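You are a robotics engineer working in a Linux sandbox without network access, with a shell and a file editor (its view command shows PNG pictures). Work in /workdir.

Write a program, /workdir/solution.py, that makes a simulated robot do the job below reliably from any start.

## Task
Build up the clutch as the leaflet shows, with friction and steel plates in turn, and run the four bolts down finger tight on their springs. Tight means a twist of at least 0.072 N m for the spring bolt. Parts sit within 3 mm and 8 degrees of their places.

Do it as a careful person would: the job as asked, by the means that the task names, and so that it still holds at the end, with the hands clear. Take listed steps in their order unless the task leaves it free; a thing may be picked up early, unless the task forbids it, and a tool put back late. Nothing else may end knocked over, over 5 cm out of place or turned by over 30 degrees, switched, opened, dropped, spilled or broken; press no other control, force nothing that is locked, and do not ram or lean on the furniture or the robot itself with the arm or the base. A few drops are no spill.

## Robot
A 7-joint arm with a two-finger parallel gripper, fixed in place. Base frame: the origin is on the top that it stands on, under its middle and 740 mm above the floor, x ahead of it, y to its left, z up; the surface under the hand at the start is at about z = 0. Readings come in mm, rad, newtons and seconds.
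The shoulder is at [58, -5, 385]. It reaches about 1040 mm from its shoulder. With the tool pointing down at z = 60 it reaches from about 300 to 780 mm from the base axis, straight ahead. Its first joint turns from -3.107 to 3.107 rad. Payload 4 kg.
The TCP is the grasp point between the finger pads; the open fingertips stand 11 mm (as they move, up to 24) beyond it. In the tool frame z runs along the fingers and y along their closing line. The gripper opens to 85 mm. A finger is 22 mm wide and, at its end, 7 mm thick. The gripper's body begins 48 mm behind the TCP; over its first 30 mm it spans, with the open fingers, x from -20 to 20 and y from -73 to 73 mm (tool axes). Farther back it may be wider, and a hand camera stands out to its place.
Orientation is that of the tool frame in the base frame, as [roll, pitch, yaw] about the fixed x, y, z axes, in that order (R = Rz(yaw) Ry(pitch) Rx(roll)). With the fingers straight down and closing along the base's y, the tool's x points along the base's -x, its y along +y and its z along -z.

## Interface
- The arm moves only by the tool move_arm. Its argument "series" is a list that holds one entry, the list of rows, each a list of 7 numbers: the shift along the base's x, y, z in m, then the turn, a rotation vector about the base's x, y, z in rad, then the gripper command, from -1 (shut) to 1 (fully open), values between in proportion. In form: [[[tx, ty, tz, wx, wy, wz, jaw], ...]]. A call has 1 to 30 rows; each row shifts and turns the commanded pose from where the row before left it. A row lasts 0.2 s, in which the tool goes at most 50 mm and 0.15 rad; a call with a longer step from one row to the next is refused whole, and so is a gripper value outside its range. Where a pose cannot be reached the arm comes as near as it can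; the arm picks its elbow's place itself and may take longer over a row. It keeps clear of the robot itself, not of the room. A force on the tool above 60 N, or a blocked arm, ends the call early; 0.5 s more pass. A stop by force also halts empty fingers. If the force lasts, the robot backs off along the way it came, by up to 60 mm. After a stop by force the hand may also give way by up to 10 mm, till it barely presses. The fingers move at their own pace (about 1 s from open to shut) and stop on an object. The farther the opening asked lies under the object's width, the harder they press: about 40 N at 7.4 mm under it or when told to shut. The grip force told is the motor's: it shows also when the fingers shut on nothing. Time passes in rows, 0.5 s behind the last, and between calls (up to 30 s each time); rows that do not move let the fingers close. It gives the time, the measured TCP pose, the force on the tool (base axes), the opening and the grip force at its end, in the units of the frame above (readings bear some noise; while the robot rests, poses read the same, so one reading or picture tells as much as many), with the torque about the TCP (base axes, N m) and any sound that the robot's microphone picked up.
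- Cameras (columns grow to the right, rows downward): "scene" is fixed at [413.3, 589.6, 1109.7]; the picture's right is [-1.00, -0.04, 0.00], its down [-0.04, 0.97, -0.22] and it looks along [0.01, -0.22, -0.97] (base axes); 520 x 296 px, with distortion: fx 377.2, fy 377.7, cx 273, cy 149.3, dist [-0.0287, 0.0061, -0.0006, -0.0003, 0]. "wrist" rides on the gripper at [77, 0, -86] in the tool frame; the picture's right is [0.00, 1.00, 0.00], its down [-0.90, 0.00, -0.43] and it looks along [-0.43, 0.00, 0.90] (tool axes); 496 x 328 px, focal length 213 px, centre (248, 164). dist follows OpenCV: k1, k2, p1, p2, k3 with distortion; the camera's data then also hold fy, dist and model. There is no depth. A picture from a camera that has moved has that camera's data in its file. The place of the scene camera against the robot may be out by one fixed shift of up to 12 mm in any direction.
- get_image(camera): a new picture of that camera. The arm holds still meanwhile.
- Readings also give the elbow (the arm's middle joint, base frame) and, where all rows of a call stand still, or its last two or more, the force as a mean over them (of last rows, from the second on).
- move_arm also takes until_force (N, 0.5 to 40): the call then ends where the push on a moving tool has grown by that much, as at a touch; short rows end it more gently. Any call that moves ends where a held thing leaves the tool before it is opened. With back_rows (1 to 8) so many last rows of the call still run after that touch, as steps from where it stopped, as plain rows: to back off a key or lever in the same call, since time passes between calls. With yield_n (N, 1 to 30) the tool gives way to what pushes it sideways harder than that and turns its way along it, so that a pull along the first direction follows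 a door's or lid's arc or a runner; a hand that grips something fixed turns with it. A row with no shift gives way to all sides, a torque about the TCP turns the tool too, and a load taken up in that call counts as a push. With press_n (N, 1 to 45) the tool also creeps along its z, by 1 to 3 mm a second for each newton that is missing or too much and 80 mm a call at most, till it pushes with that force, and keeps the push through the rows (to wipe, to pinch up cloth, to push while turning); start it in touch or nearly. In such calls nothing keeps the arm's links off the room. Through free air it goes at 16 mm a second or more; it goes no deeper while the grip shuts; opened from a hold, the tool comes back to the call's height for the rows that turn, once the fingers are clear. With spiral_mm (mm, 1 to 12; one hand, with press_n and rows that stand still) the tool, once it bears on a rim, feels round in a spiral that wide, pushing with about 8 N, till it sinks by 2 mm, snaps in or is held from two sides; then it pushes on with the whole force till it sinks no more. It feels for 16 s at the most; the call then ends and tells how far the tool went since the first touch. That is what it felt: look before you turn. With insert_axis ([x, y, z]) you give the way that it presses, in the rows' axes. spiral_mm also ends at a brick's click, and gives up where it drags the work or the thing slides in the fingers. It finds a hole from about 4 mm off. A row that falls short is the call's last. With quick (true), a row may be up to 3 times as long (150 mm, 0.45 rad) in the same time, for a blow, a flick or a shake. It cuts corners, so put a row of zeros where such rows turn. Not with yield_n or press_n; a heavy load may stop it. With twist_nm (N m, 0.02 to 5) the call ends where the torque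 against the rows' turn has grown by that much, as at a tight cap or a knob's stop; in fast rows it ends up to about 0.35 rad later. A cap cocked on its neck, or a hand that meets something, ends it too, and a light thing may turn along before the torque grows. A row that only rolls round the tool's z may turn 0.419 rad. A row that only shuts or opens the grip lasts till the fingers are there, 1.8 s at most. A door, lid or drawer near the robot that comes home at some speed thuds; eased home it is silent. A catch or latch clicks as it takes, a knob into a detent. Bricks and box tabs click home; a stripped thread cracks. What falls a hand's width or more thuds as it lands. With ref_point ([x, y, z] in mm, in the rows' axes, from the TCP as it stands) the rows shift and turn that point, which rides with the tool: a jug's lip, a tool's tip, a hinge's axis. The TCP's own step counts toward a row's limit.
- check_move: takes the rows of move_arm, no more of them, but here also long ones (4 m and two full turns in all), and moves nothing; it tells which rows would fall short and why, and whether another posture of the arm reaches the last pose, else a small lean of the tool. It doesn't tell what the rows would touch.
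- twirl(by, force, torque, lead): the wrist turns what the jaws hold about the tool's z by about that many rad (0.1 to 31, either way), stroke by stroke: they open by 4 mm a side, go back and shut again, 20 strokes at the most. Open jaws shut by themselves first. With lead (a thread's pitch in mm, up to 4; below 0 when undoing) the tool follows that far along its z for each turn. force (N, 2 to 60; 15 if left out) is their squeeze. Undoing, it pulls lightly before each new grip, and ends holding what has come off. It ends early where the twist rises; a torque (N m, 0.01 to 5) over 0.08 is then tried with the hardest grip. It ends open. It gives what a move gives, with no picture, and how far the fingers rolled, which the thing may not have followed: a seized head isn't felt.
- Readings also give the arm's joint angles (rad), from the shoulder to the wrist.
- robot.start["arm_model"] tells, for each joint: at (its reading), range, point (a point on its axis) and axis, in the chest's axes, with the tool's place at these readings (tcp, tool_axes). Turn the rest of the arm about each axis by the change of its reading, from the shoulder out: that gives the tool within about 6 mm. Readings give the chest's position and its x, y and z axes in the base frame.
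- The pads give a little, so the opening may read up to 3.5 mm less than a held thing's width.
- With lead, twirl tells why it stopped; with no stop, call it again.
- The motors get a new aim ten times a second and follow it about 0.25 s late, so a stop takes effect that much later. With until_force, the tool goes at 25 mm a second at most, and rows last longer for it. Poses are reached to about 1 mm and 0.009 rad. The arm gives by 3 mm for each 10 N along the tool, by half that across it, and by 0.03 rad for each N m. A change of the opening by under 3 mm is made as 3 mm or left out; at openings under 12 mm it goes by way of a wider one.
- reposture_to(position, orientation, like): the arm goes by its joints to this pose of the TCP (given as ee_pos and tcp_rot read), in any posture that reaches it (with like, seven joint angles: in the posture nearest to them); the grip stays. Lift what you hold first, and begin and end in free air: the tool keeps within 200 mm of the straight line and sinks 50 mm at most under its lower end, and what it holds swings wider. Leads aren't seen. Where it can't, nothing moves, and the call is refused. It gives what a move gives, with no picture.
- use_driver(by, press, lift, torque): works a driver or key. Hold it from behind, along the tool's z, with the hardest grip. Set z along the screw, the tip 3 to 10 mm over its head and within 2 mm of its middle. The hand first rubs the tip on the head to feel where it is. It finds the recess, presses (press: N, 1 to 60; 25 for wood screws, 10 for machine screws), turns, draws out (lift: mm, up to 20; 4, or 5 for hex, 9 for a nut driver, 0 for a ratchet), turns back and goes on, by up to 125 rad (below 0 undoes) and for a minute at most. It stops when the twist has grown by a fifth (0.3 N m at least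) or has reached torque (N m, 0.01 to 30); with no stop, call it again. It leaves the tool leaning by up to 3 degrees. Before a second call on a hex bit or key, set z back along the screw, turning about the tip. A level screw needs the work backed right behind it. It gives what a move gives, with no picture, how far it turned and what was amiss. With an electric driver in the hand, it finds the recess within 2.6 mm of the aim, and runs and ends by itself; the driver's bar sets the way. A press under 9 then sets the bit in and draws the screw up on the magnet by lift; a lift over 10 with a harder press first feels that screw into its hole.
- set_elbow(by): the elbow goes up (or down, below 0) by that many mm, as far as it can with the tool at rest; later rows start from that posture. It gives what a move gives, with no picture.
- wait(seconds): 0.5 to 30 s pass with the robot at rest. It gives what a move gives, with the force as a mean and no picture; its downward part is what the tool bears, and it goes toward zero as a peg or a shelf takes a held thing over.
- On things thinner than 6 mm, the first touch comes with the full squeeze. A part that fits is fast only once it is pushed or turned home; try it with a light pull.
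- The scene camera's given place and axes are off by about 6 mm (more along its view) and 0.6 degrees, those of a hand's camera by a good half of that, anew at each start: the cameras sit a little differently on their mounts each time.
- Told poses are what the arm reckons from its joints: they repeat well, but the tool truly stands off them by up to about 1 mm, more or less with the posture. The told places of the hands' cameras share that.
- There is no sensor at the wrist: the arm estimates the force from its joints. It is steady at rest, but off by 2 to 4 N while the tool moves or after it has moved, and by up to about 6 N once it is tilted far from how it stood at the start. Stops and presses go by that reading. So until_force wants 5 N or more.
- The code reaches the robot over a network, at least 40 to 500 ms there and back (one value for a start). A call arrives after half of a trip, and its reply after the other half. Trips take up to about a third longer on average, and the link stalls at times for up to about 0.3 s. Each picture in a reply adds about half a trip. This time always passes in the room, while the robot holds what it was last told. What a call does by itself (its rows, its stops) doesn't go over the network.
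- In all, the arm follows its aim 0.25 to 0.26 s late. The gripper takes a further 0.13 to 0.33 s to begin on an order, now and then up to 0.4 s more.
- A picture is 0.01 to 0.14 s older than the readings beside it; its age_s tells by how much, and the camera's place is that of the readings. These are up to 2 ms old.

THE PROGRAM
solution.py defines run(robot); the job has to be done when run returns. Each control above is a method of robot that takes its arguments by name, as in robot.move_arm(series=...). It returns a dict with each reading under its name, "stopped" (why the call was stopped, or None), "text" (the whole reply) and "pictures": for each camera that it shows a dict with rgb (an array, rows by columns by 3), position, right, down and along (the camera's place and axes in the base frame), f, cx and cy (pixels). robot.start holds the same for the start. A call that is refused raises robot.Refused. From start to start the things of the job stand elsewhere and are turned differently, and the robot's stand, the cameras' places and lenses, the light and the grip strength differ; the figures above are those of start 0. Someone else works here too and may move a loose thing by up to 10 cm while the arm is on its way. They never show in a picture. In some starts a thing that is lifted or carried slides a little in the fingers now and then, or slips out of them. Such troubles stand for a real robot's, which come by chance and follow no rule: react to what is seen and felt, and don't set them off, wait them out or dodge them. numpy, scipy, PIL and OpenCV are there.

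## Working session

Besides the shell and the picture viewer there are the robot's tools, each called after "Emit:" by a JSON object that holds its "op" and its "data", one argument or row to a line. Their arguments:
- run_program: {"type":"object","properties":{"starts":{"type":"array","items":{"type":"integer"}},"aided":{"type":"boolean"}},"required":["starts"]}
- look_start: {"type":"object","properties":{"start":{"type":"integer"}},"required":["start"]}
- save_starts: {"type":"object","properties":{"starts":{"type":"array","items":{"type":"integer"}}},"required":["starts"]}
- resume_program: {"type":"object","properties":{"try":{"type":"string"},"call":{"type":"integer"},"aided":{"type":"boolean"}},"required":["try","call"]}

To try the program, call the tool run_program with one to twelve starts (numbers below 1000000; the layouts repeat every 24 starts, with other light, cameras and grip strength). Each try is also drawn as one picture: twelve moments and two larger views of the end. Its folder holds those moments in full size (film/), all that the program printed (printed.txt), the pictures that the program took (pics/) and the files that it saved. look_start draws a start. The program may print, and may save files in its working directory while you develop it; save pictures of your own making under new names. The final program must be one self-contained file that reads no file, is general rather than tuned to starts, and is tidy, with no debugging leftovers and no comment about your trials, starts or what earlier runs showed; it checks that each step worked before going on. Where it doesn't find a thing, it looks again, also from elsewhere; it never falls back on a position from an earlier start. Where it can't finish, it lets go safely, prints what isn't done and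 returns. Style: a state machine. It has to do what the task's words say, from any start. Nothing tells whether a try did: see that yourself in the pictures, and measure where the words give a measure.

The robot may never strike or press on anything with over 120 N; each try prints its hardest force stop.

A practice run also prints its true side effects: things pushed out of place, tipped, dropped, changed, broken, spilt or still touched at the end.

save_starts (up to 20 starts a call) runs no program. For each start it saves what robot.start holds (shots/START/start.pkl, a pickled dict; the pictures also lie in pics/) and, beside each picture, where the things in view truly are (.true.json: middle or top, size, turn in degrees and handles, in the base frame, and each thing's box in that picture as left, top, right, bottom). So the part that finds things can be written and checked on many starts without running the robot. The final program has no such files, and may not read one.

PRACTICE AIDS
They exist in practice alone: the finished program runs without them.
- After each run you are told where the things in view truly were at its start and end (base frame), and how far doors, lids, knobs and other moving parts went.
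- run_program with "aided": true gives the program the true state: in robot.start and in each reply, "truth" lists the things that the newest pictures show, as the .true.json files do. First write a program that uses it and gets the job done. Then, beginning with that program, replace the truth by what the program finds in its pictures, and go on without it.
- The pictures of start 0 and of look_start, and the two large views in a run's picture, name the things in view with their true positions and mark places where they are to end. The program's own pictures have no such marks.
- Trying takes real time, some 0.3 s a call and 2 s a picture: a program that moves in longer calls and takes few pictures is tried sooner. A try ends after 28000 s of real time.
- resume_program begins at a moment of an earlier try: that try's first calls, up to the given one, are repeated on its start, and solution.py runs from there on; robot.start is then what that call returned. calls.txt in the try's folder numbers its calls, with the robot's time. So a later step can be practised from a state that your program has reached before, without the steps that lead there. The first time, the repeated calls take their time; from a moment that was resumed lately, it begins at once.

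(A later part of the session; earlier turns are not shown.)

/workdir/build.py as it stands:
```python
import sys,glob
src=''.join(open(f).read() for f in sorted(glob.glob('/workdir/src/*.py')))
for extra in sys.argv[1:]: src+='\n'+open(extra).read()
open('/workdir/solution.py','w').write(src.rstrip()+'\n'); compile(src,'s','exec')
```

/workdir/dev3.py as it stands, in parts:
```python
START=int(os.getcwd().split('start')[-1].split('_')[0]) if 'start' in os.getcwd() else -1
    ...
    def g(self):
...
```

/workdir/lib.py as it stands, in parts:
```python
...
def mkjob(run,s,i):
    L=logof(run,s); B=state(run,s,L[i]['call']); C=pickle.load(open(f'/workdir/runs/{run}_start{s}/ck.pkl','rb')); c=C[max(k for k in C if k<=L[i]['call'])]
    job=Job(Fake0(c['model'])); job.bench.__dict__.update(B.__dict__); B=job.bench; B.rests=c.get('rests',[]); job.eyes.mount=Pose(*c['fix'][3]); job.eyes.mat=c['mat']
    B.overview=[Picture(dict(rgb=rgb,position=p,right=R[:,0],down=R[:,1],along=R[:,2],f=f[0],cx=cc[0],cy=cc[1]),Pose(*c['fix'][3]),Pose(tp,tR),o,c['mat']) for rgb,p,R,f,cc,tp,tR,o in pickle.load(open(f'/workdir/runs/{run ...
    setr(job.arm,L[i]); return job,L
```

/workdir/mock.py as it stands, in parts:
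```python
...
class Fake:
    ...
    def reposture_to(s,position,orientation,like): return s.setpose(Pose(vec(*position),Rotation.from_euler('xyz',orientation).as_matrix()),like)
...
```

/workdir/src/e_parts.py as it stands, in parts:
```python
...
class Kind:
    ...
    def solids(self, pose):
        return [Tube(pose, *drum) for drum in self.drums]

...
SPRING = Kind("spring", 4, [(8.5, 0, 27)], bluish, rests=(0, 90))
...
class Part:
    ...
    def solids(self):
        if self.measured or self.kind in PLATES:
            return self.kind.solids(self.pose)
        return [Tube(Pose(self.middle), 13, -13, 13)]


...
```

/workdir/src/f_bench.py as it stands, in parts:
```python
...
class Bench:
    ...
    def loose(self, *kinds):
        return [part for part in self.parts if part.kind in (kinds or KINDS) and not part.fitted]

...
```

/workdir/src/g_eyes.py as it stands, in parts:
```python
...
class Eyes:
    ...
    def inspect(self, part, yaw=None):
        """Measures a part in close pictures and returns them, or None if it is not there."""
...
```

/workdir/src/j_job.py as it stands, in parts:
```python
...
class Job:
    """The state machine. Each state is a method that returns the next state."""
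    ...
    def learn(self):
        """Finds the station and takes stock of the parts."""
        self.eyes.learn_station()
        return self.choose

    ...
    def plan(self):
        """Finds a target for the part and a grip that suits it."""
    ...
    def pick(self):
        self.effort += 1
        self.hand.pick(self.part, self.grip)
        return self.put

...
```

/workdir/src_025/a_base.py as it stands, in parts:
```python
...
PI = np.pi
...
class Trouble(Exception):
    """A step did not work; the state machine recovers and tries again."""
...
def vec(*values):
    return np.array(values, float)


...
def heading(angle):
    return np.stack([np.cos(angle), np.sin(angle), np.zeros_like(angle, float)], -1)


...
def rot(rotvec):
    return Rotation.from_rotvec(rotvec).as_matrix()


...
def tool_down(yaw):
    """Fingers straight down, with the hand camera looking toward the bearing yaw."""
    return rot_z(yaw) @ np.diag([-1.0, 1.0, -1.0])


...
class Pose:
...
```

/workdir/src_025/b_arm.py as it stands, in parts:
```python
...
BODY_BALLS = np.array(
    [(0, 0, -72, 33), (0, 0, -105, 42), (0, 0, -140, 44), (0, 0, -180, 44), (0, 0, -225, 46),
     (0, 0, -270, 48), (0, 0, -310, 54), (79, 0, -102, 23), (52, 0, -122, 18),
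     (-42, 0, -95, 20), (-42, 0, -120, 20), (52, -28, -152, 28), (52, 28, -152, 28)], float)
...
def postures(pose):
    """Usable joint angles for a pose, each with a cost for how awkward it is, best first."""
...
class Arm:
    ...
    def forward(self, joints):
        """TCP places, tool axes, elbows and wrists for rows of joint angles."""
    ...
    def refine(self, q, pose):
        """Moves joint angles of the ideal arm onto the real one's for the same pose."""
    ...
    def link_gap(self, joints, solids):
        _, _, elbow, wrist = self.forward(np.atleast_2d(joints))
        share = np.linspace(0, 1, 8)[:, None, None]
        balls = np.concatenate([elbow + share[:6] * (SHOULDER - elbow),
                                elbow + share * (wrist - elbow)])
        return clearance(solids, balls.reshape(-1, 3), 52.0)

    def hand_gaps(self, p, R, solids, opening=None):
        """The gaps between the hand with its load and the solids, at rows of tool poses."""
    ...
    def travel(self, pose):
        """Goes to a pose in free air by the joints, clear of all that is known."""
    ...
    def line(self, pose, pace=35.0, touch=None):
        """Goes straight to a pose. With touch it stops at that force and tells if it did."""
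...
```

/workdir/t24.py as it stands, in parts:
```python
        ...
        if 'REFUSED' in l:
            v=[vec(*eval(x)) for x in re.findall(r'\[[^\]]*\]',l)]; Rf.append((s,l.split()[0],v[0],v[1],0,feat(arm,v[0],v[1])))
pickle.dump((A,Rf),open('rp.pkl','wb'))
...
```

```bash
cd /workdir && cat > x7.py <<'EOF'
def body(robot):
    job=Job(robot); ARM[0]=arm=job.arm; job.learn(); sol=arm.solids(); rng=np.random.default_rng(START); OUT=[]
    def go(q):
        p,R,_,_=arm.forward(q[None]); a=arm.joints
        try:
            arm.reading=robot.reposture_to(position=p[0].tolist(),like=q.tolist(),orientation=Rotation.from_matrix(R[0]).as_euler("xyz").tolist()); ok=True
        except robot.Refused as e: ok=False
        OUT.append((a,q,ok,arm.joints,arm.reading['time'],arm.reading['text'][:200] if ok else '')); return ok
    def fine(a,b):
        path=np.linspace(a,b,25); p,R,_,_=arm.forward(path)
        return (np.linalg.norm(p-np.linspace(p[0],p[-1],25),axis=1).max()<150 and p[:,2].min()>min(p[0,2],p[-1,2])-35 and arm.hand_gaps(p[3:],R[3:],sol).min()>110 and arm.link_gap(path,sol)>40)
    arm.line(Pose(vec(500,0,480),tool_down(PI)))
    n=0
    for _ in range(20000):
        pose=Pose(vec(*rng.uniform((350,-200,380),(650,250,520))),rot(heading(rng.uniform(0,2*PI))*rng.uniform(0,1.1))@tool_down(rng.uniform(0,2*PI)))
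        P=postures(pose)
        if not P: continue
        q=arm.refine(P[rng.integers(min(3,len(P)))][1],pose); a=arm.joints
        if (a[5]*q[5]>0 and rng.random()<.9) or not fine(a,q): continue
        n+=1
        if not go(q):
            for m in np.linspace(a,q,5)[1:]:
                if np.abs(arm.joints-m).max()>1.2 or not fine(arm.joints,m): break
                go(m)
        if arm.stopped: print('STOP',arm.stopped); break
        if n>=45: break
    pickle.dump(OUT,open('out.pkl','wb')); print(len(OUT),sum(o[2] for o in OUT))
EOF
python build.py devbase.py dev3.py x7.py
```

```text
(no output)
```

```bash
cd /workdir && sed -i 's/arm.line(Pose(vec(500,0,480),tool_down(PI)))/arm.travel(Pose(vec(500,0,480),tool_down(PI)))/' x7.py && python build.py devbase.py dev3.py x7.py
```

```text
(no output)
```

Emit:
{"op": "run_program", "data": {
  "starts": [0,4],
  "aided": true
}}

```text
start 0: the program ran to its end; ended at 88 s after 29 calls; force stops 0; side effects: none; picture: runs/027_start0/film.png
truly, at the start (base frame, mm): friction plate middle [780.0, 346.0, 14.0], turned -158.0 degrees; steel plate middle [193.0, 429.0, 13.0], turned -176.0 degrees; friction plate middle [624.0, 348.0, 14.0], turned -158.0 degrees; steel plate middle [46.0, 447.0, 18.0], turned -155.0 degrees; friction plate middle [778.0, 190.0, 14.0], turned -158.0 degrees; steel plate middle [173.0, 274.0, 13.0], turned -132.0 degrees; friction plate middle [622.0, 192.0, 14.0], turned -158.0 degrees; clutch pressure plate middle [18.0, 405.0, 21.0], turned 125.0 degrees; release bearing middle [292.0, 399.0, 24.0], turned -175.0 degrees; lifter pin middle [512.0, 299.0, 12.0], turned -117.0 degrees; clutch spring middle [475.0, 414.0, 34.0], turned -175.0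 degrees; clutch spring middle [429.0, 410.0, 34.0], turned -175.0 degrees; clutch spring middle [383.0, 406.0, 34.0], turned -175.0 degrees; clutch spring middle [338.0, 402.0, 34.0], turned -175.0 degrees; spring bolt middle [581.0, 543.0, 10.0], turned -14.0 degrees; spring bolt middle [402.0, 103.0, 10.0], turned -148.0 degrees
truly, at the end (base frame, mm): friction plate middle [780.0, 346.0, 14.0], turned -158.0 degrees; steel plate middle [193.0, 429.0, 13.0], turned -176.0 degrees; friction plate middle [624.0, 348.0, 14.0], turned -158.0 degrees; steel plate middle [46.0, 447.0, 18.0], turned -155.0 degrees; friction plate middle [778.0, 190.0, 14.0], turned -158.0 degrees; steel plate middle [173.0, 274.0, 13.0], turned -132.0 degrees; friction plate middle [622.0, 192.0, 14.0], turned -158.0 degrees; clutch pressure plate middle [18.0, 405.0, 21.0], turned 125.0 degrees; release bearing middle [292.0, 399.0, 24.0], turned -175.0 degrees; lifter pin middle [512.0, 299.0, 12.0], turned -117.0 degrees; clutch spring middle [475.0, 414.0, 34.0], turned -175.0 degrees; clutch spring middle [429.0, 410.0, 34.0], turned -175.0 degrees; clutch spring middle [383.0, 406.0, 34.0], turned -175.0 degrees; clutch spring middle [338.0, 402.0, 34.0], turned -175.0 degrees; spring bolt middle [581.0, 543.0, 10.0], turned -14.0 degrees; spring bolt middle [402.0, 103.0, 10.0], turned -148.0 degrees

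start 4: the program ran to its end; ended at 437 s after 76 calls; force stops 0; side effects: none; picture: runs/027_start4/film.png
truly, at the start (base frame, mm): friction plate middle [241.0, 811.0, 14.0], turned -87.0 degrees; steel plate middle [263.0, 162.0, 13.0], turned -73.0 degrees; friction plate middle [189.0, 664.0, 14.0], turned -87.0 degrees; steel plate middle [278.0, 15.0, 13.0], turned -51.0 degrees; friction plate middle [388.0, 759.0, 14.0], turned -87.0 degrees; steel plate middle [418.0, 178.0, 13.0], turned -29.0 degrees; friction plate middle [336.0, 612.0, 14.0], turned -87.0 degrees; clutch pressure plate middle [311.0, 100.0, 23.0], turned 87.0 degrees; release bearing middle [206.0, 279.0, 24.0], turned -89.0 degrees; lifter pin middle [348.0, 321.0, 20.0], turned -169.0 degrees; clutch spring middle [201.0, 463.0, 34.0], turned -89.0 degrees; clutch spring middle [202.0, 417.0, 34.0], turned -89.0 degrees; clutch spring middle [203.0, 371.0, 34.0], turned -89.0 degrees; clutch spring middle [205.0, 325.0, 34.0], turned -89.0 degrees; spring bolt middle [497.0, 370.0, 10.0], turned 8.0 degrees; spring bolt middle [404.0, 505.0, 10.0], turned 123.0 degrees
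truly, at the end (base frame, mm): friction plate middle [241.0, 811.0, 14.0], turned -87.0 degrees; steel plate middle [263.0, 162.0, 13.0], turned -73.0 degrees; friction plate middle [189.0, 664.0, 14.0], turned -87.0 degrees; steel plate middle [278.0, 15.0, 13.0], turned -51.0 degrees; friction plate middle [388.0, 759.0, 14.0], turned -87.0 degrees; steel plate middle [418.0, 178.0, 13.0], turned -29.0 degrees; friction plate middle [336.0, 612.0, 14.0], turned -87.0 degrees; clutch pressure plate middle [311.0, 100.0, 23.0], turned 87.0 degrees; release bearing middle [206.0, 279.0, 24.0], turned -89.0 degrees; lifter pin middle [348.0, 321.0, 20.0], turned -169.0 degrees; clutch spring middle [201.0, 463.0, 34.0], turned -89.0 degrees; clutch spring middle [202.0, 417.0, 34.0], turned -89.0 degrees; clutch spring middle [203.0, 371.0, 34.0], turned -89.0 degrees; clutch spring middle [205.0, 325.0, 34.0], turned -89.0 degrees; spring bolt middle [497.0, 370.0, 10.0], turned 8.0 degrees; spring bolt middle [404.0, 505.0, 10.0], turned 123.0 degrees
```

```bash
cd /workdir && cat > t42.py <<'EOF'
import pickle,numpy as np
np.set_printoptions(suppress=True,linewidth=200,precision=2)
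for s in (0,4):
    print(open(f'runs/027_start{s}/printed.txt').read().strip()[-300:])
    for a,q,ok,r,t,tx in pickle.load(open(f'runs/027_start{s}/out.pkl','rb')):
        print(a,q,ok,'%.2f'%np.abs(r-q).max() if ok else '', r if ok and np.abs(r-q).max()>.1 else '','%.0f'%t)
EOF
python t42.py
```

```text
), ('ste', [-344, 217, 17]), ('pre', [-372, 176, 19]), ('rel', [-98, 169, 24]), ('spr', [40, 180, 33]), ('spr', [-52, 174, 33]), ('spr', [86, 184, 33]), ('spr', [-6, 178, 33]), ('bol', [-47, -92, 4]), ('bol', [9, -126, 4]), ('bol', [31, -86, 10]), ('bol', [194, 308, 10]), ('lif', [122, 69, 18])]
0 0
'ste', [-228, 108, 13]), ('pre', [-291, 60, 22]), ('rel', [-111, 164, 24]), ('spr', [-18, 166, 33]), ('spr', [-65, 166, 33]), ('spr', [74, 171, 33]), ('spr', [29, 168, 33]), ('bol', [-23, -129, 10]), ('bol', [-44, 85, 4]), ('bol', [122, -33, 4]), ('bol', [-24, 229, 4]), ('lif', [-70, 24, 24])]
45 45
[ 0.02  0.3   0.03  1.25 -0.01  1.58  0.01] [-0.21  0.24  0.    1.32  0.09  1.56  1.83] True 0.05  107
[-0.24  0.24 -0.05  1.32  0.1   1.55  1.82] [-0.36  0.26 -1.48  1.63  0.67  1.71  0.59] True 0.06  112
[-0.33  0.23 -1.42  1.63  0.65  1.69  0.62] [-0.47  0.68 -1.1   1.3   0.16  1.56  1.86] True 0.01  116
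[-0.47  0.68 -1.11  1.3   0.17  1.55  1.85] [-0.98  0.56 -1.26  1.32  0.6   1.48  2.28] True 0.03  119
[-0.98  0.55 -1.23  1.32  0.58  1.46  2.29] [-0.42  0.31 -1.03  1.39  0.62  1.79 -1.14] True 0.09  130
[-0.38  0.28 -0.94  1.39  0.59  1.76 -1.1 ] [0.59 0.32 0.   1.26 0.14 1.63 1.69] True 0.00  139
[0.59 0.33 0.   1.26 0.14 1.63 1.69] [ 0.4   0.46  0.    1.18 -0.01  1.49  1.26] True 0.00  141
[ 0.4   0.46  0.01  1.18 -0.01  1.5   1.25] [1.68 0.26 2.12 2.09 0.31 0.84 0.75] True 0.05  147
[1.62 0.28 2.09 2.09 0.27 0.83 0.79] [ 1.37  0.43  1.85  1.77 -0.16  0.99 -2.26] True 0.04  157
[ 1.35  0.46  1.87  1.78 -0.2   0.99 -2.22] [ 0.88  0.16  1.47  1.55 -0.3   1.28  0.49] True 0.07  166
[ 0.85  0.14  1.4   1.55 -0.27  1.27  0.45] [-0.71  0.5  -0.61  1.07  0.26  1.66 -0.64] True 0.05  172
[-0.69  0.49 -0.56  1.07  0.24  1.66 -0.62] [-0.74  0.22 -1.9   2.25  1.41  1.06 -0.25] True 0.04  177
[-0.7   0.24 -1.89  2.26  1.42  1.09 -0.26] [-0.68  0.38 -0.8   1.28  0.16  1.68 -0.33] True 0.04  181
[-0.65  0.37 -0.76  1.28  0.14  1.68 -0.32] [-0.5   0.57 -1.16  1.12  0.35  1.61  2.22] True 0.00  190
[-0.5   0.57 -1.16  1.12  0.35  1.61  2.22] [-0.31  0.33 -0.95  1.34  0.25  1.65  0.34] True 0.07  196
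[-0.26  0.31 -0.87  1.34  0.22  1.64  0.36] [-0.33  0.31 -1.1   1.51  0.38  1.46  0.94] True 0.02  199
[-0.32  0.3  -1.07  1.51  0.38  1.45  0.95] [ 1.28  0.21  1.11  1.39 -0.06  1.65  0.46] True 0.09  205
[ 1.22  0.2   1.02  1.38 -0.04  1.66  0.44] [-0.79  0.38 -0.89  1.62  0.18  1.13  2.01] True 0.00  211
[-0.8   0.39 -0.89  1.62  0.17  1.13  2.01] [-0.98  0.32 -1.05  1.56  0.2   1.4  -0.53] True 0.08  220
[-0.93  0.3  -0.97  1.56  0.17  1.4  -0.49] [-1.66  0.22 -1.97  2.2   1.45  0.69 -0.12] True 0.08  224
[-1.58  0.26 -1.93  2.2   1.46  0.74 -0.13] [ 0.11  0.45 -0.7   1.28  0.36  1.61  2.72] True 0.02  233
[ 0.1   0.45 -0.71  1.28  0.37  1.6   2.71] [ 0.33  0.5  -0.64  1.26  0.29  1.75  0.36] True 0.02  241
[ 0.34  0.5  -0.63  1.26  0.28  1.75  0.37] [-1.19  0.27 -1.44  1.76 -0.16  0.76 -0.93] True 0.05  246
[-1.18  0.25 -1.41  1.76 -0.2   0.77 -0.89] [ 0.46  0.12  0.    2.39 -1.43 -0.82  1.81] True 0.08  255
[ 0.39  0.13 -0.08  2.39 -1.44 -0.83  1.82] [ 0.03  0.03  0.    1.94 -0.92  1.05  0.95] True 0.07  261
[ 0.1   0.03  0.07  1.94 -0.92  1.05  0.95] [-1.16  0.22 -1.6   1.73 -0.    1.2   0.61] True 0.01  266
[-1.16  0.22 -1.59  1.73 -0.01  1.2   0.61] [ 0.9   0.3   0.96  1.65 -0.24  1.33 -1.07] True 0.02  274
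[ 0.88  0.3   0.94  1.65 -0.24  1.33 -1.07] [ 1.75  0.27  2.3   2.09 -0.17  0.72  1.94] True 0.02  284
[ 1.73  0.28  2.29  2.09 -0.18  0.72  1.94] [ 0.11  0.08  0.    1.53  0.01  1.5  -0.99] True 0.11 [ 0.2   0.08  0.11  1.53  0.    1.5  -0.98] 293
[ 0.2   0.08  0.11  1.53  0.    1.5  -0.98] [ 0.46  0.36 -0.94  1.58  0.79  1.75  1.64] True 0.04  302
[ 0.48  0.35 -0.9   1.58  0.78  1.73  1.65] [ 0.19  0.22  0.    1.52  0.02  1.6  -1.16] True 0.03  311
[ 0.17  0.22 -0.03  1.51  0.02  1.61 -1.16] [-1.3   0.54 -1.28  1.28  0.02  1.65  2.39] True 0.01  322
[-1.31  0.55 -1.29  1.28  0.03  1.64  2.38] [-1.09  0.29 -1.36  1.7   0.33  1.3   2.37] True 0.02  324
[-1.08  0.28 -1.34  1.71  0.32  1.29  2.39] [-0.31  0.42 -0.71  1.19  0.26  1.65  0.59] True 0.01  330
[-0.3   0.42 -0.7   1.19  0.26  1.65  0.59] [-0.67  0.37 -0.93  1.6   0.66  1.62 -0.38] True 0.06  334
[-0.64  0.35 -0.87  1.6   0.64  1.6  -0.36] [-0.42  0.17  0.    1.65  0.02  1.25  2.57] True 0.02  343
[-0.44  0.18 -0.02  1.65  0.03  1.25  2.57] [ 0.42  0.47  0.    1.15 -0.13  1.85  0.29] True 0.03  351
[ 0.44  0.47  0.03  1.14 -0.14  1.85  0.29] [-0.81  0.39 -0.92  1.8  -0.43  1.34  2.  ] True 0.01  357
[-0.8   0.38 -0.91  1.8  -0.44  1.34  2.01] [ 0.78  0.48  0.    1.12  0.45  1.76 -2.61] True 0.06  371
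[ 0.81  0.48  0.06  1.11  0.42  1.76 -2.59] [ 1.5   0.23  1.99  1.81 -0.16  1.18  2.72] True 0.01  388
[ 1.51  0.23  1.99  1.8  -0.15  1.18  2.72] [ 0.7   0.48  1.28  1.23 -0.39  1.85 -2.42] True 0.00  403
[ 0.7   0.47  1.28  1.24 -0.39  1.85 -2.42] [ 1.31  0.19  1.63  2.14 -0.86  1.3   0.95] True 0.04  414
[ 1.32  0.15  1.59  2.14 -0.83  1.26  0.91] [-0.26  0.56  0.58  1.31 -0.27  1.88 -1.55] True 0.02  422
[-0.25  0.56  0.61  1.31 -0.28  1.87 -1.53] [ 0.86  0.23  1.2   1.69 -0.12  1.28  1.25] True 0.10 [ 0.79  0.2   1.1   1.7  -0.08  1.27  1.21] 431
[ 0.79  0.2   1.1   1.7  -0.08  1.27  1.21] [-0.98  0.47  0.    1.36 -0.86  1.74  0.13] True 0.02  437
```

```bash
cd /workdir && python - <<'EOF'
import glob,re,ast
P=[]
for f in sorted(glob.glob('runs/02[56]_start*/printed.txt')):
    for l in open(f):
        if 'REFUSED' in l:
            a,b=[ast.literal_eval(x) for x in re.findall(r'\[[^\]]*\]',l)[:2]]
            if b[1]>.5: P.append((a,b))
print(len(P))
open('x7.py','w').write('PAIRS='+repr(P)+'''
def body(robot):
    job=Job(robot); ARM[0]=arm=job.arm; job.learn(); sol=arm.solids(); OUT=[]
    def go(q,tag):
        p,R,_,_=arm.forward(q[None]); a=arm.joints
        try:
            arm.reading=robot.reposture_to(position=p[0].tolist(),like=q.tolist(),orientation=Rotation.from_matrix(R[0]).as_euler("xyz").tolist()); ok=True
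        except robot.Refused as e: ok=False
        OUT.append((a,q,ok,arm.joints,arm.reading['time'],tag))
        if arm.stopped: raise Trouble(arm.stopped)
        return ok
    def fine(a,b,g=60):
        path=np.linspace(a,b,40); p,R,_,_=arm.forward(path)
        return arm.hand_gaps(p,R,sol).min()>g and arm.link_gap(path,sol)>30
    def walk(b,tag,depth=0):
        a=arm.joints; p,R,_,_=arm.forward(np.linspace(a,b,9))
        if not fine(a,b,40): return False
        if not (np.linalg.norm(p-np.linspace(p[0],p[-1],9),axis=1).max()>150 or p[:,2].min()<min(p[0,2],p[-1,2])-35):
            if go(b,tag): return True
            depth+=1
        return depth<3 and walk((a+b)/2,tag+'a',depth) and walk(b,tag+'b',depth)
    arm.travel(Pose(vec(500,0,450),tool_down(PI))); home=arm.joints
    try:
      for k,(a,b) in list(enumerate(PAIRS))[START%4::4]:
        for dq2 in (-0.1,-0.2,-0.3,-0.45):
            C=[(vec(*a)+vec(d-(a[0]+b[0])/2,dq2,0,0,0,0,0),vec(*b)+vec(d-(a[0]+b[0])/2,dq2,0,0,0,0,0)) for d in (0,-.4,.4,-.8)]
            C=[(x,y) for x,y in C if fine(x,y) and fine(home,x) and fine(y,home)]
            if C: break
        if not C: continue
        x,y=C[0]
        if walk(x,'to%d'%k): walk(y,'T%d/%.1f'%(k,dq2))
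        if not walk(home,'home'): break
    finally: pickle.dump(OUT,open('out.pkl','wb')); print(len(OUT),sum(o[2] for o in OUT))
''')
EOF
python build.py devbase.py dev3.py x7.py
```

```text
57
```

Emit:
{"op": "run_program", "data": {
  "starts": [4,29],
  "aided": true
}}

```text
start 4: the program ran to its end; ended at 203 s after 58 calls; force stops 0; side effects: none; picture: runs/028_start4/film.png
truly, at the start (base frame, mm): friction plate middle [241.0, 811.0, 14.0], turned -87.0 degrees; steel plate middle [263.0, 162.0, 13.0], turned -73.0 degrees; friction plate middle [189.0, 664.0, 14.0], turned -87.0 degrees; steel plate middle [278.0, 15.0, 13.0], turned -51.0 degrees; friction plate middle [388.0, 759.0, 14.0], turned -87.0 degrees; steel plate middle [418.0, 178.0, 13.0], turned -29.0 degrees; friction plate middle [336.0, 612.0, 14.0], turned -87.0 degrees; clutch pressure plate middle [311.0, 100.0, 23.0], turned 87.0 degrees; release bearing middle [206.0, 279.0, 24.0], turned -89.0 degrees; lifter pin middle [348.0, 321.0, 20.0], turned -169.0 degrees; clutch spring middle [201.0, 463.0, 34.0], turned -89.0 degrees; clutch spring middle [202.0, 417.0, 34.0], turned -89.0 degrees; clutch spring middle [203.0, 371.0, 34.0], turned -89.0 degrees; clutch spring middle [205.0, 325.0, 34.0], turned -89.0 degrees; spring bolt middle [497.0, 370.0, 10.0], turned 8.0 degrees; spring bolt middle [404.0, 505.0, 10.0], turned 123.0 degrees
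truly, at the end (base frame, mm): friction plate middle [241.0, 811.0, 14.0], turned -87.0 degrees; steel plate middle [263.0, 162.0, 13.0], turned -73.0 degrees; friction plate middle [189.0, 664.0, 14.0], turned -87.0 degrees; steel plate middle [278.0, 15.0, 13.0], turned -51.0 degrees; friction plate middle [388.0, 759.0, 14.0], turned -87.0 degrees; steel plate middle [418.0, 178.0, 13.0], turned -29.0 degrees; friction plate middle [336.0, 612.0, 14.0], turned -87.0 degrees; clutch pressure plate middle [311.0, 100.0, 23.0], turned 87.0 degrees; release bearing middle [206.0, 279.0, 24.0], turned -89.0 degrees; lifter pin middle [348.0, 321.0, 20.0], turned -169.0 degrees; clutch spring middle [201.0, 463.0, 34.0], turned -89.0 degrees; clutch spring middle [202.0, 417.0, 34.0], turned -89.0 degrees; clutch spring middle [203.0, 371.0, 34.0], turned -89.0 degrees; clutch spring middle [205.0, 325.0, 34.0], turned -89.0 degrees; spring bolt middle [497.0, 370.0, 10.0], turned 8.0 degrees; spring bolt middle [404.0, 505.0, 10.0], turned 123.0 degrees

start 29: the program ran to its end; ended at 199 s after 56 calls; force stops 0; side effects: none; picture: runs/028_start29/film.png
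truly, at the start (base frame, mm): friction plate middle [257.0, 839.0, 14.0], turned -84.0 degrees; steel plate middle [218.0, 199.0, 13.0], turned -69.0 degrees; friction plate middle [213.0, 689.0, 14.0], turned -84.0 degrees; steel plate middle [243.0, 53.0, 13.0], turned -47.0 degrees; friction plate middle [407.0, 794.0, 14.0], turned -84.0 degrees; steel plate middle [372.0, 226.0, 13.0], turned -25.0 degrees; friction plate middle [362.0, 645.0, 14.0], turned -84.0 degrees; clutch pressure plate middle [387.0, 125.0, 22.0], turned 135.0 degrees; release bearing middle [197.0, 348.0, 24.0], turned -90.0 degrees; lifter pin middle [483.0, 367.0, 12.0], turned 49.0 degrees; clutch spring middle [197.0, 532.0, 34.0], turned -90.0 degrees; clutch spring middle [197.0, 486.0, 34.0], turned -90.0 degrees; clutch spring middle [197.0, 440.0, 34.0], turned -90.0 degrees; clutch spring middle [197.0, 394.0, 34.0], turned -90.0 degrees; spring bolt middle [86.0, 568.0, 10.0], turned 45.0 degrees; spring bolt middle [66.0, 458.0, 10.0], turned 157.0 degrees
truly, at the end (base frame, mm): friction plate middle [257.0, 839.0, 14.0], turned -84.0 degrees; steel plate middle [218.0, 199.0, 13.0], turned -69.0 degrees; friction plate middle [213.0, 689.0, 14.0], turned -84.0 degrees; steel plate middle [243.0, 53.0, 13.0], turned -47.0 degrees; friction plate middle [407.0, 794.0, 14.0], turned -84.0 degrees; steel plate middle [372.0, 226.0, 13.0], turned -25.0 degrees; friction plate middle [362.0, 645.0, 14.0], turned -84.0 degrees; clutch pressure plate middle [387.0, 125.0, 22.0], turned 135.0 degrees; release bearing middle [197.0, 348.0, 24.0], turned -90.0 degrees; lifter pin middle [483.0, 367.0, 12.0], turned 49.0 degrees; clutch spring middle [197.0, 532.0, 34.0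], turned -90.0 degrees; clutch spring middle [197.0, 486.0, 34.0], turned -90.0 degrees; clutch spring middle [197.0, 440.0, 34.0], turned -90.0 degrees; clutch spring middle [197.0, 394.0, 34.0], turned -90.0 degrees; spring bolt middle [86.0, 568.0, 10.0], turned 45.0 degrees; spring bolt middle [66.0, 458.0, 10.0], turned 157.0 degrees
```

```bash
cd /workdir && cat > t42.py <<'EOF'
import pickle,numpy as np
np.set_printoptions(suppress=True,linewidth=200,precision=2)
for s in (4,29):
    print(open(f'runs/028_start{s}/printed.txt').read().strip()[-100:])
    for a,q,ok,r,t,tx in pickle.load(open(f'runs/028_start{s}/out.pkl','rb')):
        print(tx,a,q,ok,r if ok and np.abs(r-q).max()>.12 else '')
EOF
python t42.py
```

```text
('bol', [-45, 85, 4]), ('bol', [122, -32, 4]), ('bol', [-23, 229, 4]), ('lif', [-70, 24, 24])]
24 24
to0a [ 0.    0.31  0.01  1.35 -0.    1.49  0.01] [-0.05  0.41 -0.03  1.85  0.59  0.54 -0.42] True 
to0b [-0.06  0.41 -0.04  1.85  0.6   0.55 -0.42] [-0.11  0.52 -0.06  2.36  1.19 -0.41 -0.84] True 
T0/-0.1 [-0.09  0.52 -0.04  2.36  1.19 -0.42 -0.84] [0.11 0.54 0.   2.02 0.57 0.24 0.08] True 
home [ 0.1   0.54 -0.02  2.02  0.6   0.25  0.05] [ 0.    0.31  0.01  1.35 -0.    1.49  0.01] True 
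to8a [-0.02  0.31 -0.03  1.35  0.01  1.49 -0.01] [ 0.22  0.3  -0.29  1.63 -1.1   0.35  0.44] True 
to8b [ 0.21  0.3  -0.3   1.63 -1.09  0.35  0.43] [ 0.46  0.29 -0.54  1.91 -2.2  -0.79  0.88] True 
T8/-0.5 [ 0.44  0.3  -0.58  1.91 -2.18 -0.81  0.87] [ 0.33  0.48 -0.26  1.55 -0.99  0.42  0.56] True 
home [ 0.35  0.48 -0.24  1.55 -1.    0.43  0.56] [ 0.    0.31  0.01  1.35 -0.    1.49  0.01] True 
to28 [ 0.01  0.3   0.02  1.35 -0.01  1.48  0.01] [ 0.34  0.5   0.01  2.1  -0.75  0.39 -1.02] True 
T28/-0.2 [ 0.34  0.5  -0.    2.1  -0.75  0.38 -1.02] [ 0.45  0.48  0.    2.19 -1.94 -0.21  0.1 ] True 
homea [ 0.43  0.48 -0.03  2.19 -1.9  -0.22  0.07] [ 0.22  0.39 -0.01  1.77 -0.95  0.63  0.04] True 
homeb [ 0.22  0.39 -0.01  1.77 -0.95  0.63  0.04] [ 0.    0.31  0.01  1.35 -0.    1.49  0.01] True 
to36a [ 0.02  0.31  0.04  1.35 -0.01  1.49  0.01] [ 0.21  0.41  0.03  1.82 -0.62  0.56  0.16] True 
to36b [ 0.2   0.42  0.    1.81 -0.59  0.56  0.13] [ 0.41  0.52  0.02  2.29 -1.23 -0.36  0.3 ] True 
T36/-0.2 [ 0.42  0.52  0.05  2.29 -1.21 -0.34  0.28] [ 0.4   0.67  0.    1.69 -0.33  0.93 -0.46] True 
home [ 0.39  0.67 -0.    1.7  -0.33  0.92 -0.46] [ 0.    0.31  0.01  1.35 -0.    1.49  0.01] True 
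to44 [ 0.03  0.3   0.05  1.35 -0.01  1.49  0.01] [ 0.24  0.23  0.    2.33 -0.85  0.42 -0.31] True 
T44/-0.5 [ 0.2   0.23 -0.05  2.33 -0.81  0.41 -0.34] [ 0.56  0.32  0.    2.17 -1.86 -0.53  0.41] True 
homea [ 0.54  0.32 -0.03  2.17 -1.85 -0.54  0.4 ] [ 0.27  0.31 -0.01  1.76 -0.93  0.47  0.2 ] True 
homeb [ 0.26  0.32 -0.02  1.76 -0.92  0.47  0.19] [ 0.    0.31  0.01  1.35 -0.    1.49  0.01] True 
to48 [ 0.02  0.31  0.04  1.34 -0.01  1.49  0.02] [ 0.1   0.46 -0.01  1.91 -0.56  0.49 -1.21] True 
T48/-0.3 [ 0.11  0.46 -0.    1.91 -0.57  0.5  -1.2 ] [ 0.7   0.4  -0.01  2.15 -1.77 -0.14  0.21] True 
homea [ 0.65  0.4  -0.07  2.15 -1.77 -0.16  0.21] [ 0.33  0.35 -0.03  1.75 -0.89  0.66  0.11] True 
homeb [ 0.32  0.35 -0.04  1.74 -0.88  0.66  0.1 ] [ 0.    0.31  0.01  1.35 -0.    1.49  0.01] True 
', [-111, -20, 4]), ('bol', [130, 284, 10]), ('bol', [17, 307, 10]), ('lif', [-74, -114, 18])]
22 22
to1 [ 0.02  0.3   0.03  1.35 -0.01  1.49  0.02] [ 0.49  0.11  0.04  2.27 -1.17 -0.08  0.66] True 
T1/-0.5 [ 0.52  0.11  0.07  2.27 -1.1  -0.07  0.58] [ 0.3   0.36  0.    1.64 -0.24  0.77 -1.04] True 
home [ 0.31  0.36  0.01  1.64 -0.25  0.77 -1.03] [ 0.02  0.3   0.03  1.35 -0.01  1.49  0.02] True 
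to9 [ 0.01  0.3   0.01  1.35 -0.    1.49  0.01] [-1.22  0.44 -0.03  1.43  0.19  1.    0.56] True 
T9/-0.5 [-1.2   0.44  0.01  1.43  0.16  1.    0.58] [-0.37  0.07  0.    2.38 -0.03  0.31 -0.12] True 
home [-0.47  0.07 -0.1   2.38  0.01  0.31 -0.16] [ 0.02  0.3   0.03  1.35 -0.01  1.49  0.02] True 
to17a [-0.02  0.3  -0.02  1.35 -0.    1.49  0.  ] [ 0.31  0.3  -0.29  1.65 -1.07  0.35  0.45] True 
to17b [ 0.29  0.3  -0.32  1.64 -1.03  0.35  0.41] [ 0.63  0.29 -0.57  1.95 -2.14 -0.78  0.89] True 
T17/-0.5 [ 0.61  0.29 -0.61  1.95 -2.13 -0.79  0.88] [ 0.16  0.41 -0.27  1.85 -1.43  0.24  0.29] True 
home [ 0.17  0.41 -0.26  1.85 -1.4   0.24  0.26] [ 0.02  0.3   0.03  1.35 -0.01  1.49  0.02] True 
to25 [ 0.04  0.3   0.05  1.35 -0.01  1.49  0.02] [ 0.46  0.67  0.    1.9  -1.08  0.56  0.12] True 
T25/-0.2 [ 0.45  0.67 -0.02  1.9  -1.06  0.55  0.11] [ 0.34  0.45  0.    2.4  -2.17 -0.32  0.28] True 
homea [ 0.31  0.45 -0.04  2.4  -2.14 -0.33  0.25] [ 0.16  0.38 -0.    1.87 -1.08  0.58  0.13] True 
homeb [ 0.15  0.38 -0.02  1.87 -1.06  0.58  0.12] [ 0.02  0.3   0.03  1.35 -0.01  1.49  0.02] True 
to29a [ 0.03  0.3   0.05  1.35 -0.02  1.49  0.02] [-0.38  0.33  0.27  1.77  0.91  0.51  0.93] True 
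to29b [-0.37  0.33  0.28  1.77  0.91  0.51  0.92] [-0.78  0.36  0.5   2.18  1.84 -0.46  1.83] True 
T29/-0.3 [-0.8   0.36  0.48  2.18  1.84 -0.46  1.83] [-0.82  0.48  0.25  1.77  1.    0.33  1.16] True 
home [-0.82  0.48  0.25  1.77  0.99  0.32  1.17] [ 0.02  0.3   0.03  1.35 -0.01  1.49  0.02] True 
to37a [ 0.02  0.3   0.03  1.35 -0.01  1.48  0.02] [ 0.34  0.27 -0.01  1.77 -1.01  0.6   0.53] True 
to37b [ 0.34  0.27 -0.02  1.76 -1.    0.59  0.52] [ 0.67  0.23 -0.06  2.18 -2.02 -0.29  1.05] True 
T37/-0.5 [ 0.67  0.23 -0.06  2.19 -1.99 -0.29  1.02] [ 0.14  0.36  0.    1.97 -1.35  0.46  0.28] True 
home [ 0.13  0.36 -0.01  1.97 -1.34  0.46  0.28] [ 0.02  0.3   0.03  1.35 -0.01  1.49  0.02] True 
```

```bash
cd /workdir && cat > t43.py <<'EOF'
exec(open('lib.py').read())
import re,ast
job,L=mkjob('026',121,30); arm=job.arm
rows=[]
for f in sorted(glob.glob('runs/02[3456]_start*/printed.txt')):
    for l in open(f):
        if 'REFUSED' in l:
            a,b=[vec(*ast.literal_eval(x)) for x in re.findall(r'\[[^\]]*\]',l)[:2]]
            p,R,e,w=arm.forward(np.linspace(a,b,21)); g=R[:,2,:]
            t=np.degrees(np.arccos(np.clip(g@g[0],-1,1))); lean=np.degrees(np.arccos(-R[:,2,2]))
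            low=(p[:,None]+np.einsum('nij,kj->nki',R,BODY_BALLS[:,:3]))[...,2]-BODY_BALLS[:,3]; low=low.min(1)
            rows.append(('True' in l,t[-1],'%s tip %3.0f max %3.0f lean %2.0f %2.0f max %2.0f  z %3.0f %3.0f sink %3.0f low %3.0f %3.0f %3.0f q2 %.2f'%(f[5:18],t[-1],t.max(),lean[0],lean[-1],lean.max(),p[0,2],p[-1,2],min(p[0,2],p[-1,2])-p[:,2].min(),low[0],low[-1],low.min(),b[1])))
for r in sorted(rows): print(r[0],r[2])
EOF
python t43.py
```

```text
False 025_start103/ tip   0 max   0 lean  5  5 max  5  z 199 296 sink   0 low 238 334 238 q2 0.28
False 025_start97/p tip   0 max   0 lean  5  5 max  5  z 293 297 sink   0 low 332 335 332 q2 0.42
False 023_start6/pr tip   0 max   0 lean  4  4 max  4  z 299 296 sink   0 low 338 335 335 q2 0.42
False 023_start13/p tip   0 max   0 lean  4  5 max  5  z 297 296 sink   0 low 336 335 335 q2 0.42
False 025_start102/ tip   0 max   0 lean  5  5 max  5  z 293 294 sink   0 low 332 333 332 q2 0.42
False 026_start127/ tip   0 max   0 lean  4  4 max  4  z 134 200 sink   0 low 173 239 173 q2 0.31
False 026_start126/ tip   0 max   0 lean  4  4 max  5  z 296 294 sink   0 low 335 333 333 q2 0.42
False 026_start125/ tip   0 max   0 lean  5  4 max  5  z 293 294 sink   0 low 332 333 332 q2 0.42
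False 025_start101/ tip   0 max   0 lean  5  5 max  5  z 293 294 sink   0 low 332 333 332 q2 0.42
False 023_start5/pr tip   0 max   0 lean  5  5 max  5  z 297 296 sink   0 low 335 334 334 q2 0.41
False 025_start100/ tip   0 max   0 lean  4  5 max  5  z 299 293 sink   0 low 337 332 332 q2 0.32
False 026_start124/ tip   1 max   1 lean  4  5 max  5  z 299 296 sink   0 low 338 335 335 q2 0.32
False 025_start97/p tip   8 max   8 lean  4  4 max  4  z 288 295 sink   0 low 327 333 327 q2 0.43
False 025_start103/ tip   8 max   8 lean 13  5 max 13  z 297 295 sink   0 low 334 333 333 q2 0.29
False 026_start127/ tip   8 max   8 lean 13  5 max 13  z 297 295 sink   0 low 334 333 333 q2 0.29
False 025_start103/ tip   8 max   8 lean 12  4 max 12  z 134 136 sink   6 low 171 175 166 q2 0.52
False 025_start97/p tip   9 max   9 lean  4 13 max 13  z 288 274 sink   0 low 327 311 311 q2 0.27
False 023_start13/p tip  21 max  21 lean 21  0 max 21  z  88 199 sink   0 low 122 238 122 q2 0.34
False 023_start2/pr tip  42 max  48 lean 46  5 max 46  z 150 149 sink  28 low 165 188 151 q2 0.57
False 023_start14/p tip  51 max  51 lean 39 13 max 39  z 110 112 sink  25 low 133 149 117 q2 0.84
True 025_start106/ tip   0 max  12 lean 19 19 max 19  z 109 262 sink   0 low 144 297 144 q2 0.23
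True 026_start122/ tip  18 max  18 lean 27 30 max 30  z 199 168 sink   0 low 231 197 197 q2 0.64
True 025_start105/ tip  18 max  18 lean 18  1 max 18  z 147 149 sink   0 low 182 187 182 q2 0.60
True 023_start2/pr tip  18 max  18 lean 16 22 max 22  z 108  65 sink   0 low 144  99  99 q2 0.86
True 026_start130/ tip  21 max  21 lean 20 18 max 21  z 107 110 sink   4 low 142 146 139 q2 0.80
True 026_start124/ tip  21 max  21 lean 15 35 max 35  z 133 175 sink   0 low 170 190 170 q2 0.78
True 026_start130/ tip  23 max  23 lean 60 52 max 60  z 407 359 sink   0 low 410 371 371 q2 0.61
True 025_start106/ tip  23 max  23 lean 61 52 max 61  z 406 359 sink   0 low 409 371 371 q2 0.61
True 026_start131/ tip  24 max  24 lean 30 39 max 39  z 103 111 sink   6 low 132 133 123 q2 0.89
True 023_start2/pr tip  24 max  24 lean 15 14 max 18  z 109 112 sink   0 low 145 149 145 q2 0.67
True 025_start102/ tip  24 max  24 lean 23 47 max 47  z 107 109 sink  30 low 141 123 107 q2 0.94
True 026_start122/ tip  25 max  25 lean 15 18 max 18  z 150 106 sink   0 low 187 142 142 q2 0.70
True 026_start127/ tip  25 max  25 lean 10 19 max 19  z 110 109 sink   0 low 148 144 144 q2 0.72
True 026_start127/ tip  26 max  26 lean 10 17 max 17  z 109 108 sink   1 low 147 144 144 q2 0.70
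True 026_start123/ tip  26 max  26 lean 15 16 max 17  z 111 111 sink   0 low 148 148 148 q2 0.68
True 026_start123/ tip  26 max  26 lean 15 16 max 17  z 111 111 sink   0 low 148 148 148 q2 0.68
True 026_start129/ tip  27 max  27 lean 15 17 max 20  z 111 109 sink   0 low 148 145 145 q2 0.70
True 023_start13/p tip  28 max  28 lean 52 61 max 61  z 163 243 sink  31 low 140 210 132 q2 1.19
True 026_start125/ tip  28 max  28 lean 14 39 max 39  z 110 111 sink  17 low 146 134 124 q2 0.84
True 026_start125/ tip  29 max  29 lean 10 18 max 19  z 107 110 sink   7 low 145 146 139 q2 0.71
True 026_start126/ tip  29 max  32 lean  5 26 max 30  z 152 153 sink   1 low 190 185 185 q2 0.68
True 026_start129/ tip  30 max  30 lean 25 39 max 39  z 100 110 sink   0 low 132 133 131 q2 0.89
True 025_start102/ tip  30 max  31 lean 20 10 max 20  z 152 128 sink   0 low 186 166 166 q2 0.81
True 025_start99/p tip  34 max  34 lean 45 26 max 45  z 200 173 sink   0 low 216 205 203 q2 0.61
True 026_start122/ tip  34 max  34 lean 15 28 max 28  z 150 122 sink   0 low 186 153 153 q2 0.76
True 023_start17/p tip  34 max  34 lean 23 46 max 46  z 103 201 sink   0 low 136 217 136 q2 0.65
True 023_start15/p tip  34 max  34 lean 15 22 max 22  z 110 110 sink  11 low 146 144 135 q2 0.73
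True 023_start13/p tip  34 max  34 lean 25 46 max 46  z 108 202 sink   0 low 140 217 140 q2 0.66
True 025_start100/ tip  35 max  35 lean 30 17 max 30  z 149 149 sink   9 low 179 184 173 q2 0.64
True 023_start5/pr tip  35 max  35 lean 15 45 max 45  z 111 111 sink  22 low 147 128 117 q2 0.91
True 023_start22/p tip  35 max  35 lean 45 25 max 45  z 109  81 sink   3 low 127 114 107 q2 0.90
True 023_start23/p tip  35 max  35 lean 14 24 max 24  z  73 107 sink   3 low 110 140 108 q2 0.80
True 023_start5/pr tip  36 max  36 lean 15 46 max 46  z 109 112 sink  23 low 146 127 114 q2 0.92
True 023_start13/p tip  36 max  36 lean 15 26 max 26  z 110 112 sink   7 low 147 144 138 q2 0.79
True 023_start15/p tip  36 max  36 lean 10 30 max 30  z  71  67 sink   6 low 109  96  96 q2 0.98
True 023_start15/p tip  36 max  36 lean 15 30 max 30  z 150 112 sink   0 low 187 141 141 q2 0.86
True 023_start13/p tip  36 max  36 lean 20 46 max 46  z  70 153 sink   0 low 105 168 105 q2 0.80
True 025_start102/ tip  36 max  37 lean 15 40 max 41  z 147 166 sink   1 low 183 189 182 q2 0.91
True 026_start129/ tip  37 max  37 lean 33 49 max 49  z  95 108 sink   6 low 123 119 111 q2 0.99
True 026_start128/ tip  37 max  37 lean 25 39 max 39  z 152 149 sink  17 low 184 172 161 q2 0.73
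True 023_start22/p tip  37 max  37 lean 19 29 max 29  z  89 111 sink   2 low 124 141 122 q2 0.75
True 026_start125/ tip  37 max  37 lean 19 46 max 46  z  97 149 sink   0 low 132 165 130 q2 0.80
True 025_start102/ tip  37 max  38 lean 15 40 max 41  z 152 163 sink   2 low 189 185 185 q2 0.93
True 025_start102/ tip  38 max  38 lean 15 30 max 30  z 110 111 sink   8 low 147 141 136 q2 0.85
True 023_start15/p tip  38 max  38 lean 14 30 max 30  z 150 113 sink   0 low 187 143 143 q2 0.83
True 023_start15/p tip  38 max  38 lean 15 30 max 30  z 151 113 sink   0 low 188 143 143 q2 0.83
True 026_start122/ tip  38 max  38 lean 22 39 max 39  z 111 110 sink  19 low 145 132 121 q2 0.85
True 023_start6/pr tip  38 max  38 lean 10 44 max 44  z 148 148 sink   8 low 186 167 164 q2 0.80
True 023_start2/pr tip  38 max  38 lean 22 39 max 39  z  60 110 sink   1 low  94 132  92 q2 0.85
True 023_start15/p tip  38 max  38 lean 15 30 max 30  z 151 115 sink   0 low 187 144 144 q2 0.82
True 023_start23/p tip  39 max  39 lean 15 30 max 30  z 111  84 sink   0 low 148 113 113 q2 0.89
True 026_start125/ tip  39 max  39 lean 15 29 max 29  z 113 111 sink   6 low 149 141 140 q2 0.81
True 023_start6/pr tip  39 max  39 lean 20 46 max 46  z 149 149 sink  26 low 184 165 151 q2 0.80
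True 023_start6/pr tip  39 max  39 lean 14 31 max 31  z 111 111 sink  11 low 147 139 134 q2 0.86
True 023_start6/pr tip  39 max  39 lean 20 46 max 46  z 148 151 sink  24 low 182 167 151 q2 0.80
True 026_start125/ tip  40 max  40 lean 15 29 max 29  z 111 108 sink  13 low 148 138 130 q2 0.82
True 023_start5/pr tip  40 max  40 lean 15 30 max 30  z 111  78 sink   0 low 147 107 107 q2 0.93
True 026_start122/ tip  40 max  40 lean 28 16 max 28  z  91 109 sink   6 low 121 145 121 q2 0.65
True 023_start6/pr tip  40 max  40 lean 15 32 max 32  z 110  80 sink   0 low 146 109 109 q2 0.95
True 025_start102/ tip  40 max  40 lean 35 24 max 35  z 151 137 sink   3 low 177 170 165 q2 0.75
True 025_start102/ tip  41 max  41 lean 28 47 max 47  z 167 200 sink   3 low 198 214 192 q2 0.66
True 025_start102/ tip  42 max  42 lean 15 35 max 35  z 149 133 sink   0 low 186 159 159 q2 0.86
True 026_start124/ tip  42 max  42 lean 26 46 max 46  z 164 199 sink   2 low 196 214 191 q2 0.65
True 026_start121/ tip  42 max  42 lean 15 35 max 35  z 150 130 sink   0 low 186 156 156 q2 0.86
True 026_start126/ tip  42 max  42 lean 29 45 max 45  z 172 200 sink   4 low 202 217 195 q2 0.65
True 023_start15/p tip  43 max  43 lean 25 46 max 46  z 200 200 sink  27 low 232 216 199 q2 0.63
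True 026_start130/ tip  43 max  43 lean 26 46 max 46  z 201 199 sink  27 low 233 216 199 q2 0.63
True 026_start130/ tip  44 max  44 lean 26 46 max 46  z 162 200 sink   8 low 194 216 184 q2 0.63
True 026_start122/ tip  45 max  45 lean 30 30 max 30  z 151 116 sink   0 low 180 145 145 q2 0.91
True 026_start129/ tip  45 max  45 lean 20 46 max 46  z 102 152 sink   2 low 137 168 133 q2 0.79
True 026_start123/ tip  46 max  46 lean 20 46 max 46  z 109 149 sink   4 low 144 165 138 q2 0.80
True 025_start99/p tip  46 max  46 lean 19 46 max 46  z 107 148 sink   5 low 142 164 135 q2 0.80
True 026_start126/ tip  47 max  47 lean 15 40 max 40  z 148 144 sink   6 low 185 166 166 q2 0.91
True 023_start23/p tip  48 max  48 lean 46 27 max 46  z 208 153 sink   0 low 225 185 185 q2 0.68
True 026_start125/ tip  48 max  48 lean 25 24 max 25  z 108 110 sink  25 low 141 143 121 q2 0.87
True 023_start2/pr tip  48 max  48 lean 10 39 max 39  z  71 111 sink   7 low 109 134 103 q2 0.88
True 026_start122/ tip  49 max  49 lean 15 34 max 34  z 109 110 sink  20 low 146 137 124 q2 0.80
True 023_start6/pr tip  49 max  49 lean  5 44 max 44  z  69 108 sink   9 low 108 126  96 q2 0.91
True 023_start22/p tip  49 max  49 lean 10 39 max 39  z  70 111 sink  12 low 108 134  95 q2 0.84
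True 023_start13/p tip  49 max  49 lean 10 39 max 39  z  70 109 sink  11 low 108 133  97 q2 0.85
True 023_start15/p tip  49 max  49 lean 10 39 max 39  z  70 108 sink  12 low 108 131  95 q2 0.85
True 023_start9/pr tip  49 max  49 lean 10 39 max 39  z  72  66 sink  13 low 110  89  85 q2 1.00
True 025_start99/p tip  49 max  49 lean 10 39 max 39  z 112 111 sink  28 low 150 133 116 q2 0.85
True 026_start127/ tip  49 max  49 lean 20 29 max 29  z 109 108 sink  23 low 144 138 123 q2 0.77
True 023_start13/p tip  49 max  49 lean  0 49 max 49  z  69 111 sink  13 low 108 122  90 q2 0.95
True 023_start14/p tip  49 max  49 lean 10 39 max 39  z  72  66 sink  23 low 110  89  77 q2 0.98
True 023_start6/pr tip  49 max  49 lean 10 39 max 39  z  72 111 sink  15 low 110 134  95 q2 0.85
True 025_start104/ tip  49 max  49 lean 20 29 max 29  z 109 111 sink  23 low 143 141 124 q2 0.76
True 026_start128/ tip  49 max  49 lean 20 29 max 29  z 109 111 sink  23 low 143 141 124 q2 0.76
True 026_start124/ tip  49 max  49 lean 28 46 max 46  z 175 201 sink   8 low 206 217 195 q2 0.64
True 023_start3/pr tip  49 max  49 lean 10 39 max 39  z  72  67 sink  27 low 110  90  73 q2 0.98
True 023_start17/p tip  49 max  49 lean 10 39 max 39  z  70 110 sink  10 low 108 132  97 q2 0.85
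True 026_start124/ tip  49 max  49 lean 20 29 max 29  z 108 113 sink  16 low 143 142 129 q2 0.76
True 023_start14/p tip  49 max  49 lean 20 29 max 29  z  71 112 sink  11 low 105 142  97 q2 0.78
True 023_start5/pr tip  50 max  50 lean 10 39 max 39  z  71 112 sink  18 low 109 135  90 q2 0.84
True 023_start15/p tip  50 max  50 lean 46 25 max 46  z 200 198 sink  33 low 216 230 194 q2 0.63
True 023_start3/pr tip  51 max  51 lean 45 29 max 45  z 208 154 sink   2 low 225 184 183 q2 0.73
True 023_start3/pr tip  51 max  51 lean 29 47 max 47  z 175 200 sink  13 low 205 215 190 q2 0.65
True 026_start129/ tip  52 max  52 lean 45 28 max 45  z 150 151 sink  28 low 168 181 149 q2 0.86
True 026_start122/ tip  57 max  57 lean 35 39 max 39  z 149 138 sink  37 low 174 161 135 q2 0.96
True 025_start106/ tip  57 max  57 lean 30 46 max 46  z 151 146 sink  33 low 181 163 146 q2 1.09
True 023_start15/p tip  62 max  62 lean 15 46 max 46  z  92  73 sink  24 low 128  63  63 q2 1.05
True 023_start2/pr tip  68 max  73 lean 46 21 max 46  z 207 111 sink  10 low 222 145 131 q2 0.83
True 023_start5/pr tip  71 max  71 lean 15 56 max 56  z  71 109 sink  23 low 108  77  75 q2 1.09
```

```bash
cd /workdir && python - <<'EOF'
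s=open('x7.py').read()
s=s.replace("job.learn(); sol=arm.solids(); OUT=[]","job.learn(); job.part=job.bench.loose(SPRING)[0]; job.inspect(); job.plan(); job.pick(); sol=arm.solids(); OUT=[]")
s=s.replace("if arm.stopped: raise","if arm.stopped: print(arm.stopped); raise").replace("depth<3","depth<4")
open('x7.py','w').write(s)
EOF
python build.py devbase.py dev3.py x7.py; cat > t42.py <<'EOF'
exec(open('lib.py').read())
import sys
np.set_printoptions(precision=2)
job,L=mkjob('026',121,30); arm=job.arm
for s in sys.argv[2:]:
    print(open(f'runs/{sys.argv[1]}_start{s}/printed.txt').read().strip()[-100:])
    for a,q,ok,r,t,tx in pickle.load(open(f'runs/{sys.argv[1]}_start{s}/out.pkl','rb')):
        p,R,e,w=arm.forward(np.linspace(a,q,21)); g=R[:,2,:]; t=np.degrees(np.arccos(np.clip(g@g[0],-1,1)))
        print(tx,'q6 %.2f %.2f tip %.0f/%.0f z %.0f %.0f'%(a[5],q[5],t[-1],t.max(),p[0,2],p[-1,2]),ok,r-q if ok and np.abs(r-q).max()>.15 else '')
EOF
```

```text
(no output)
```

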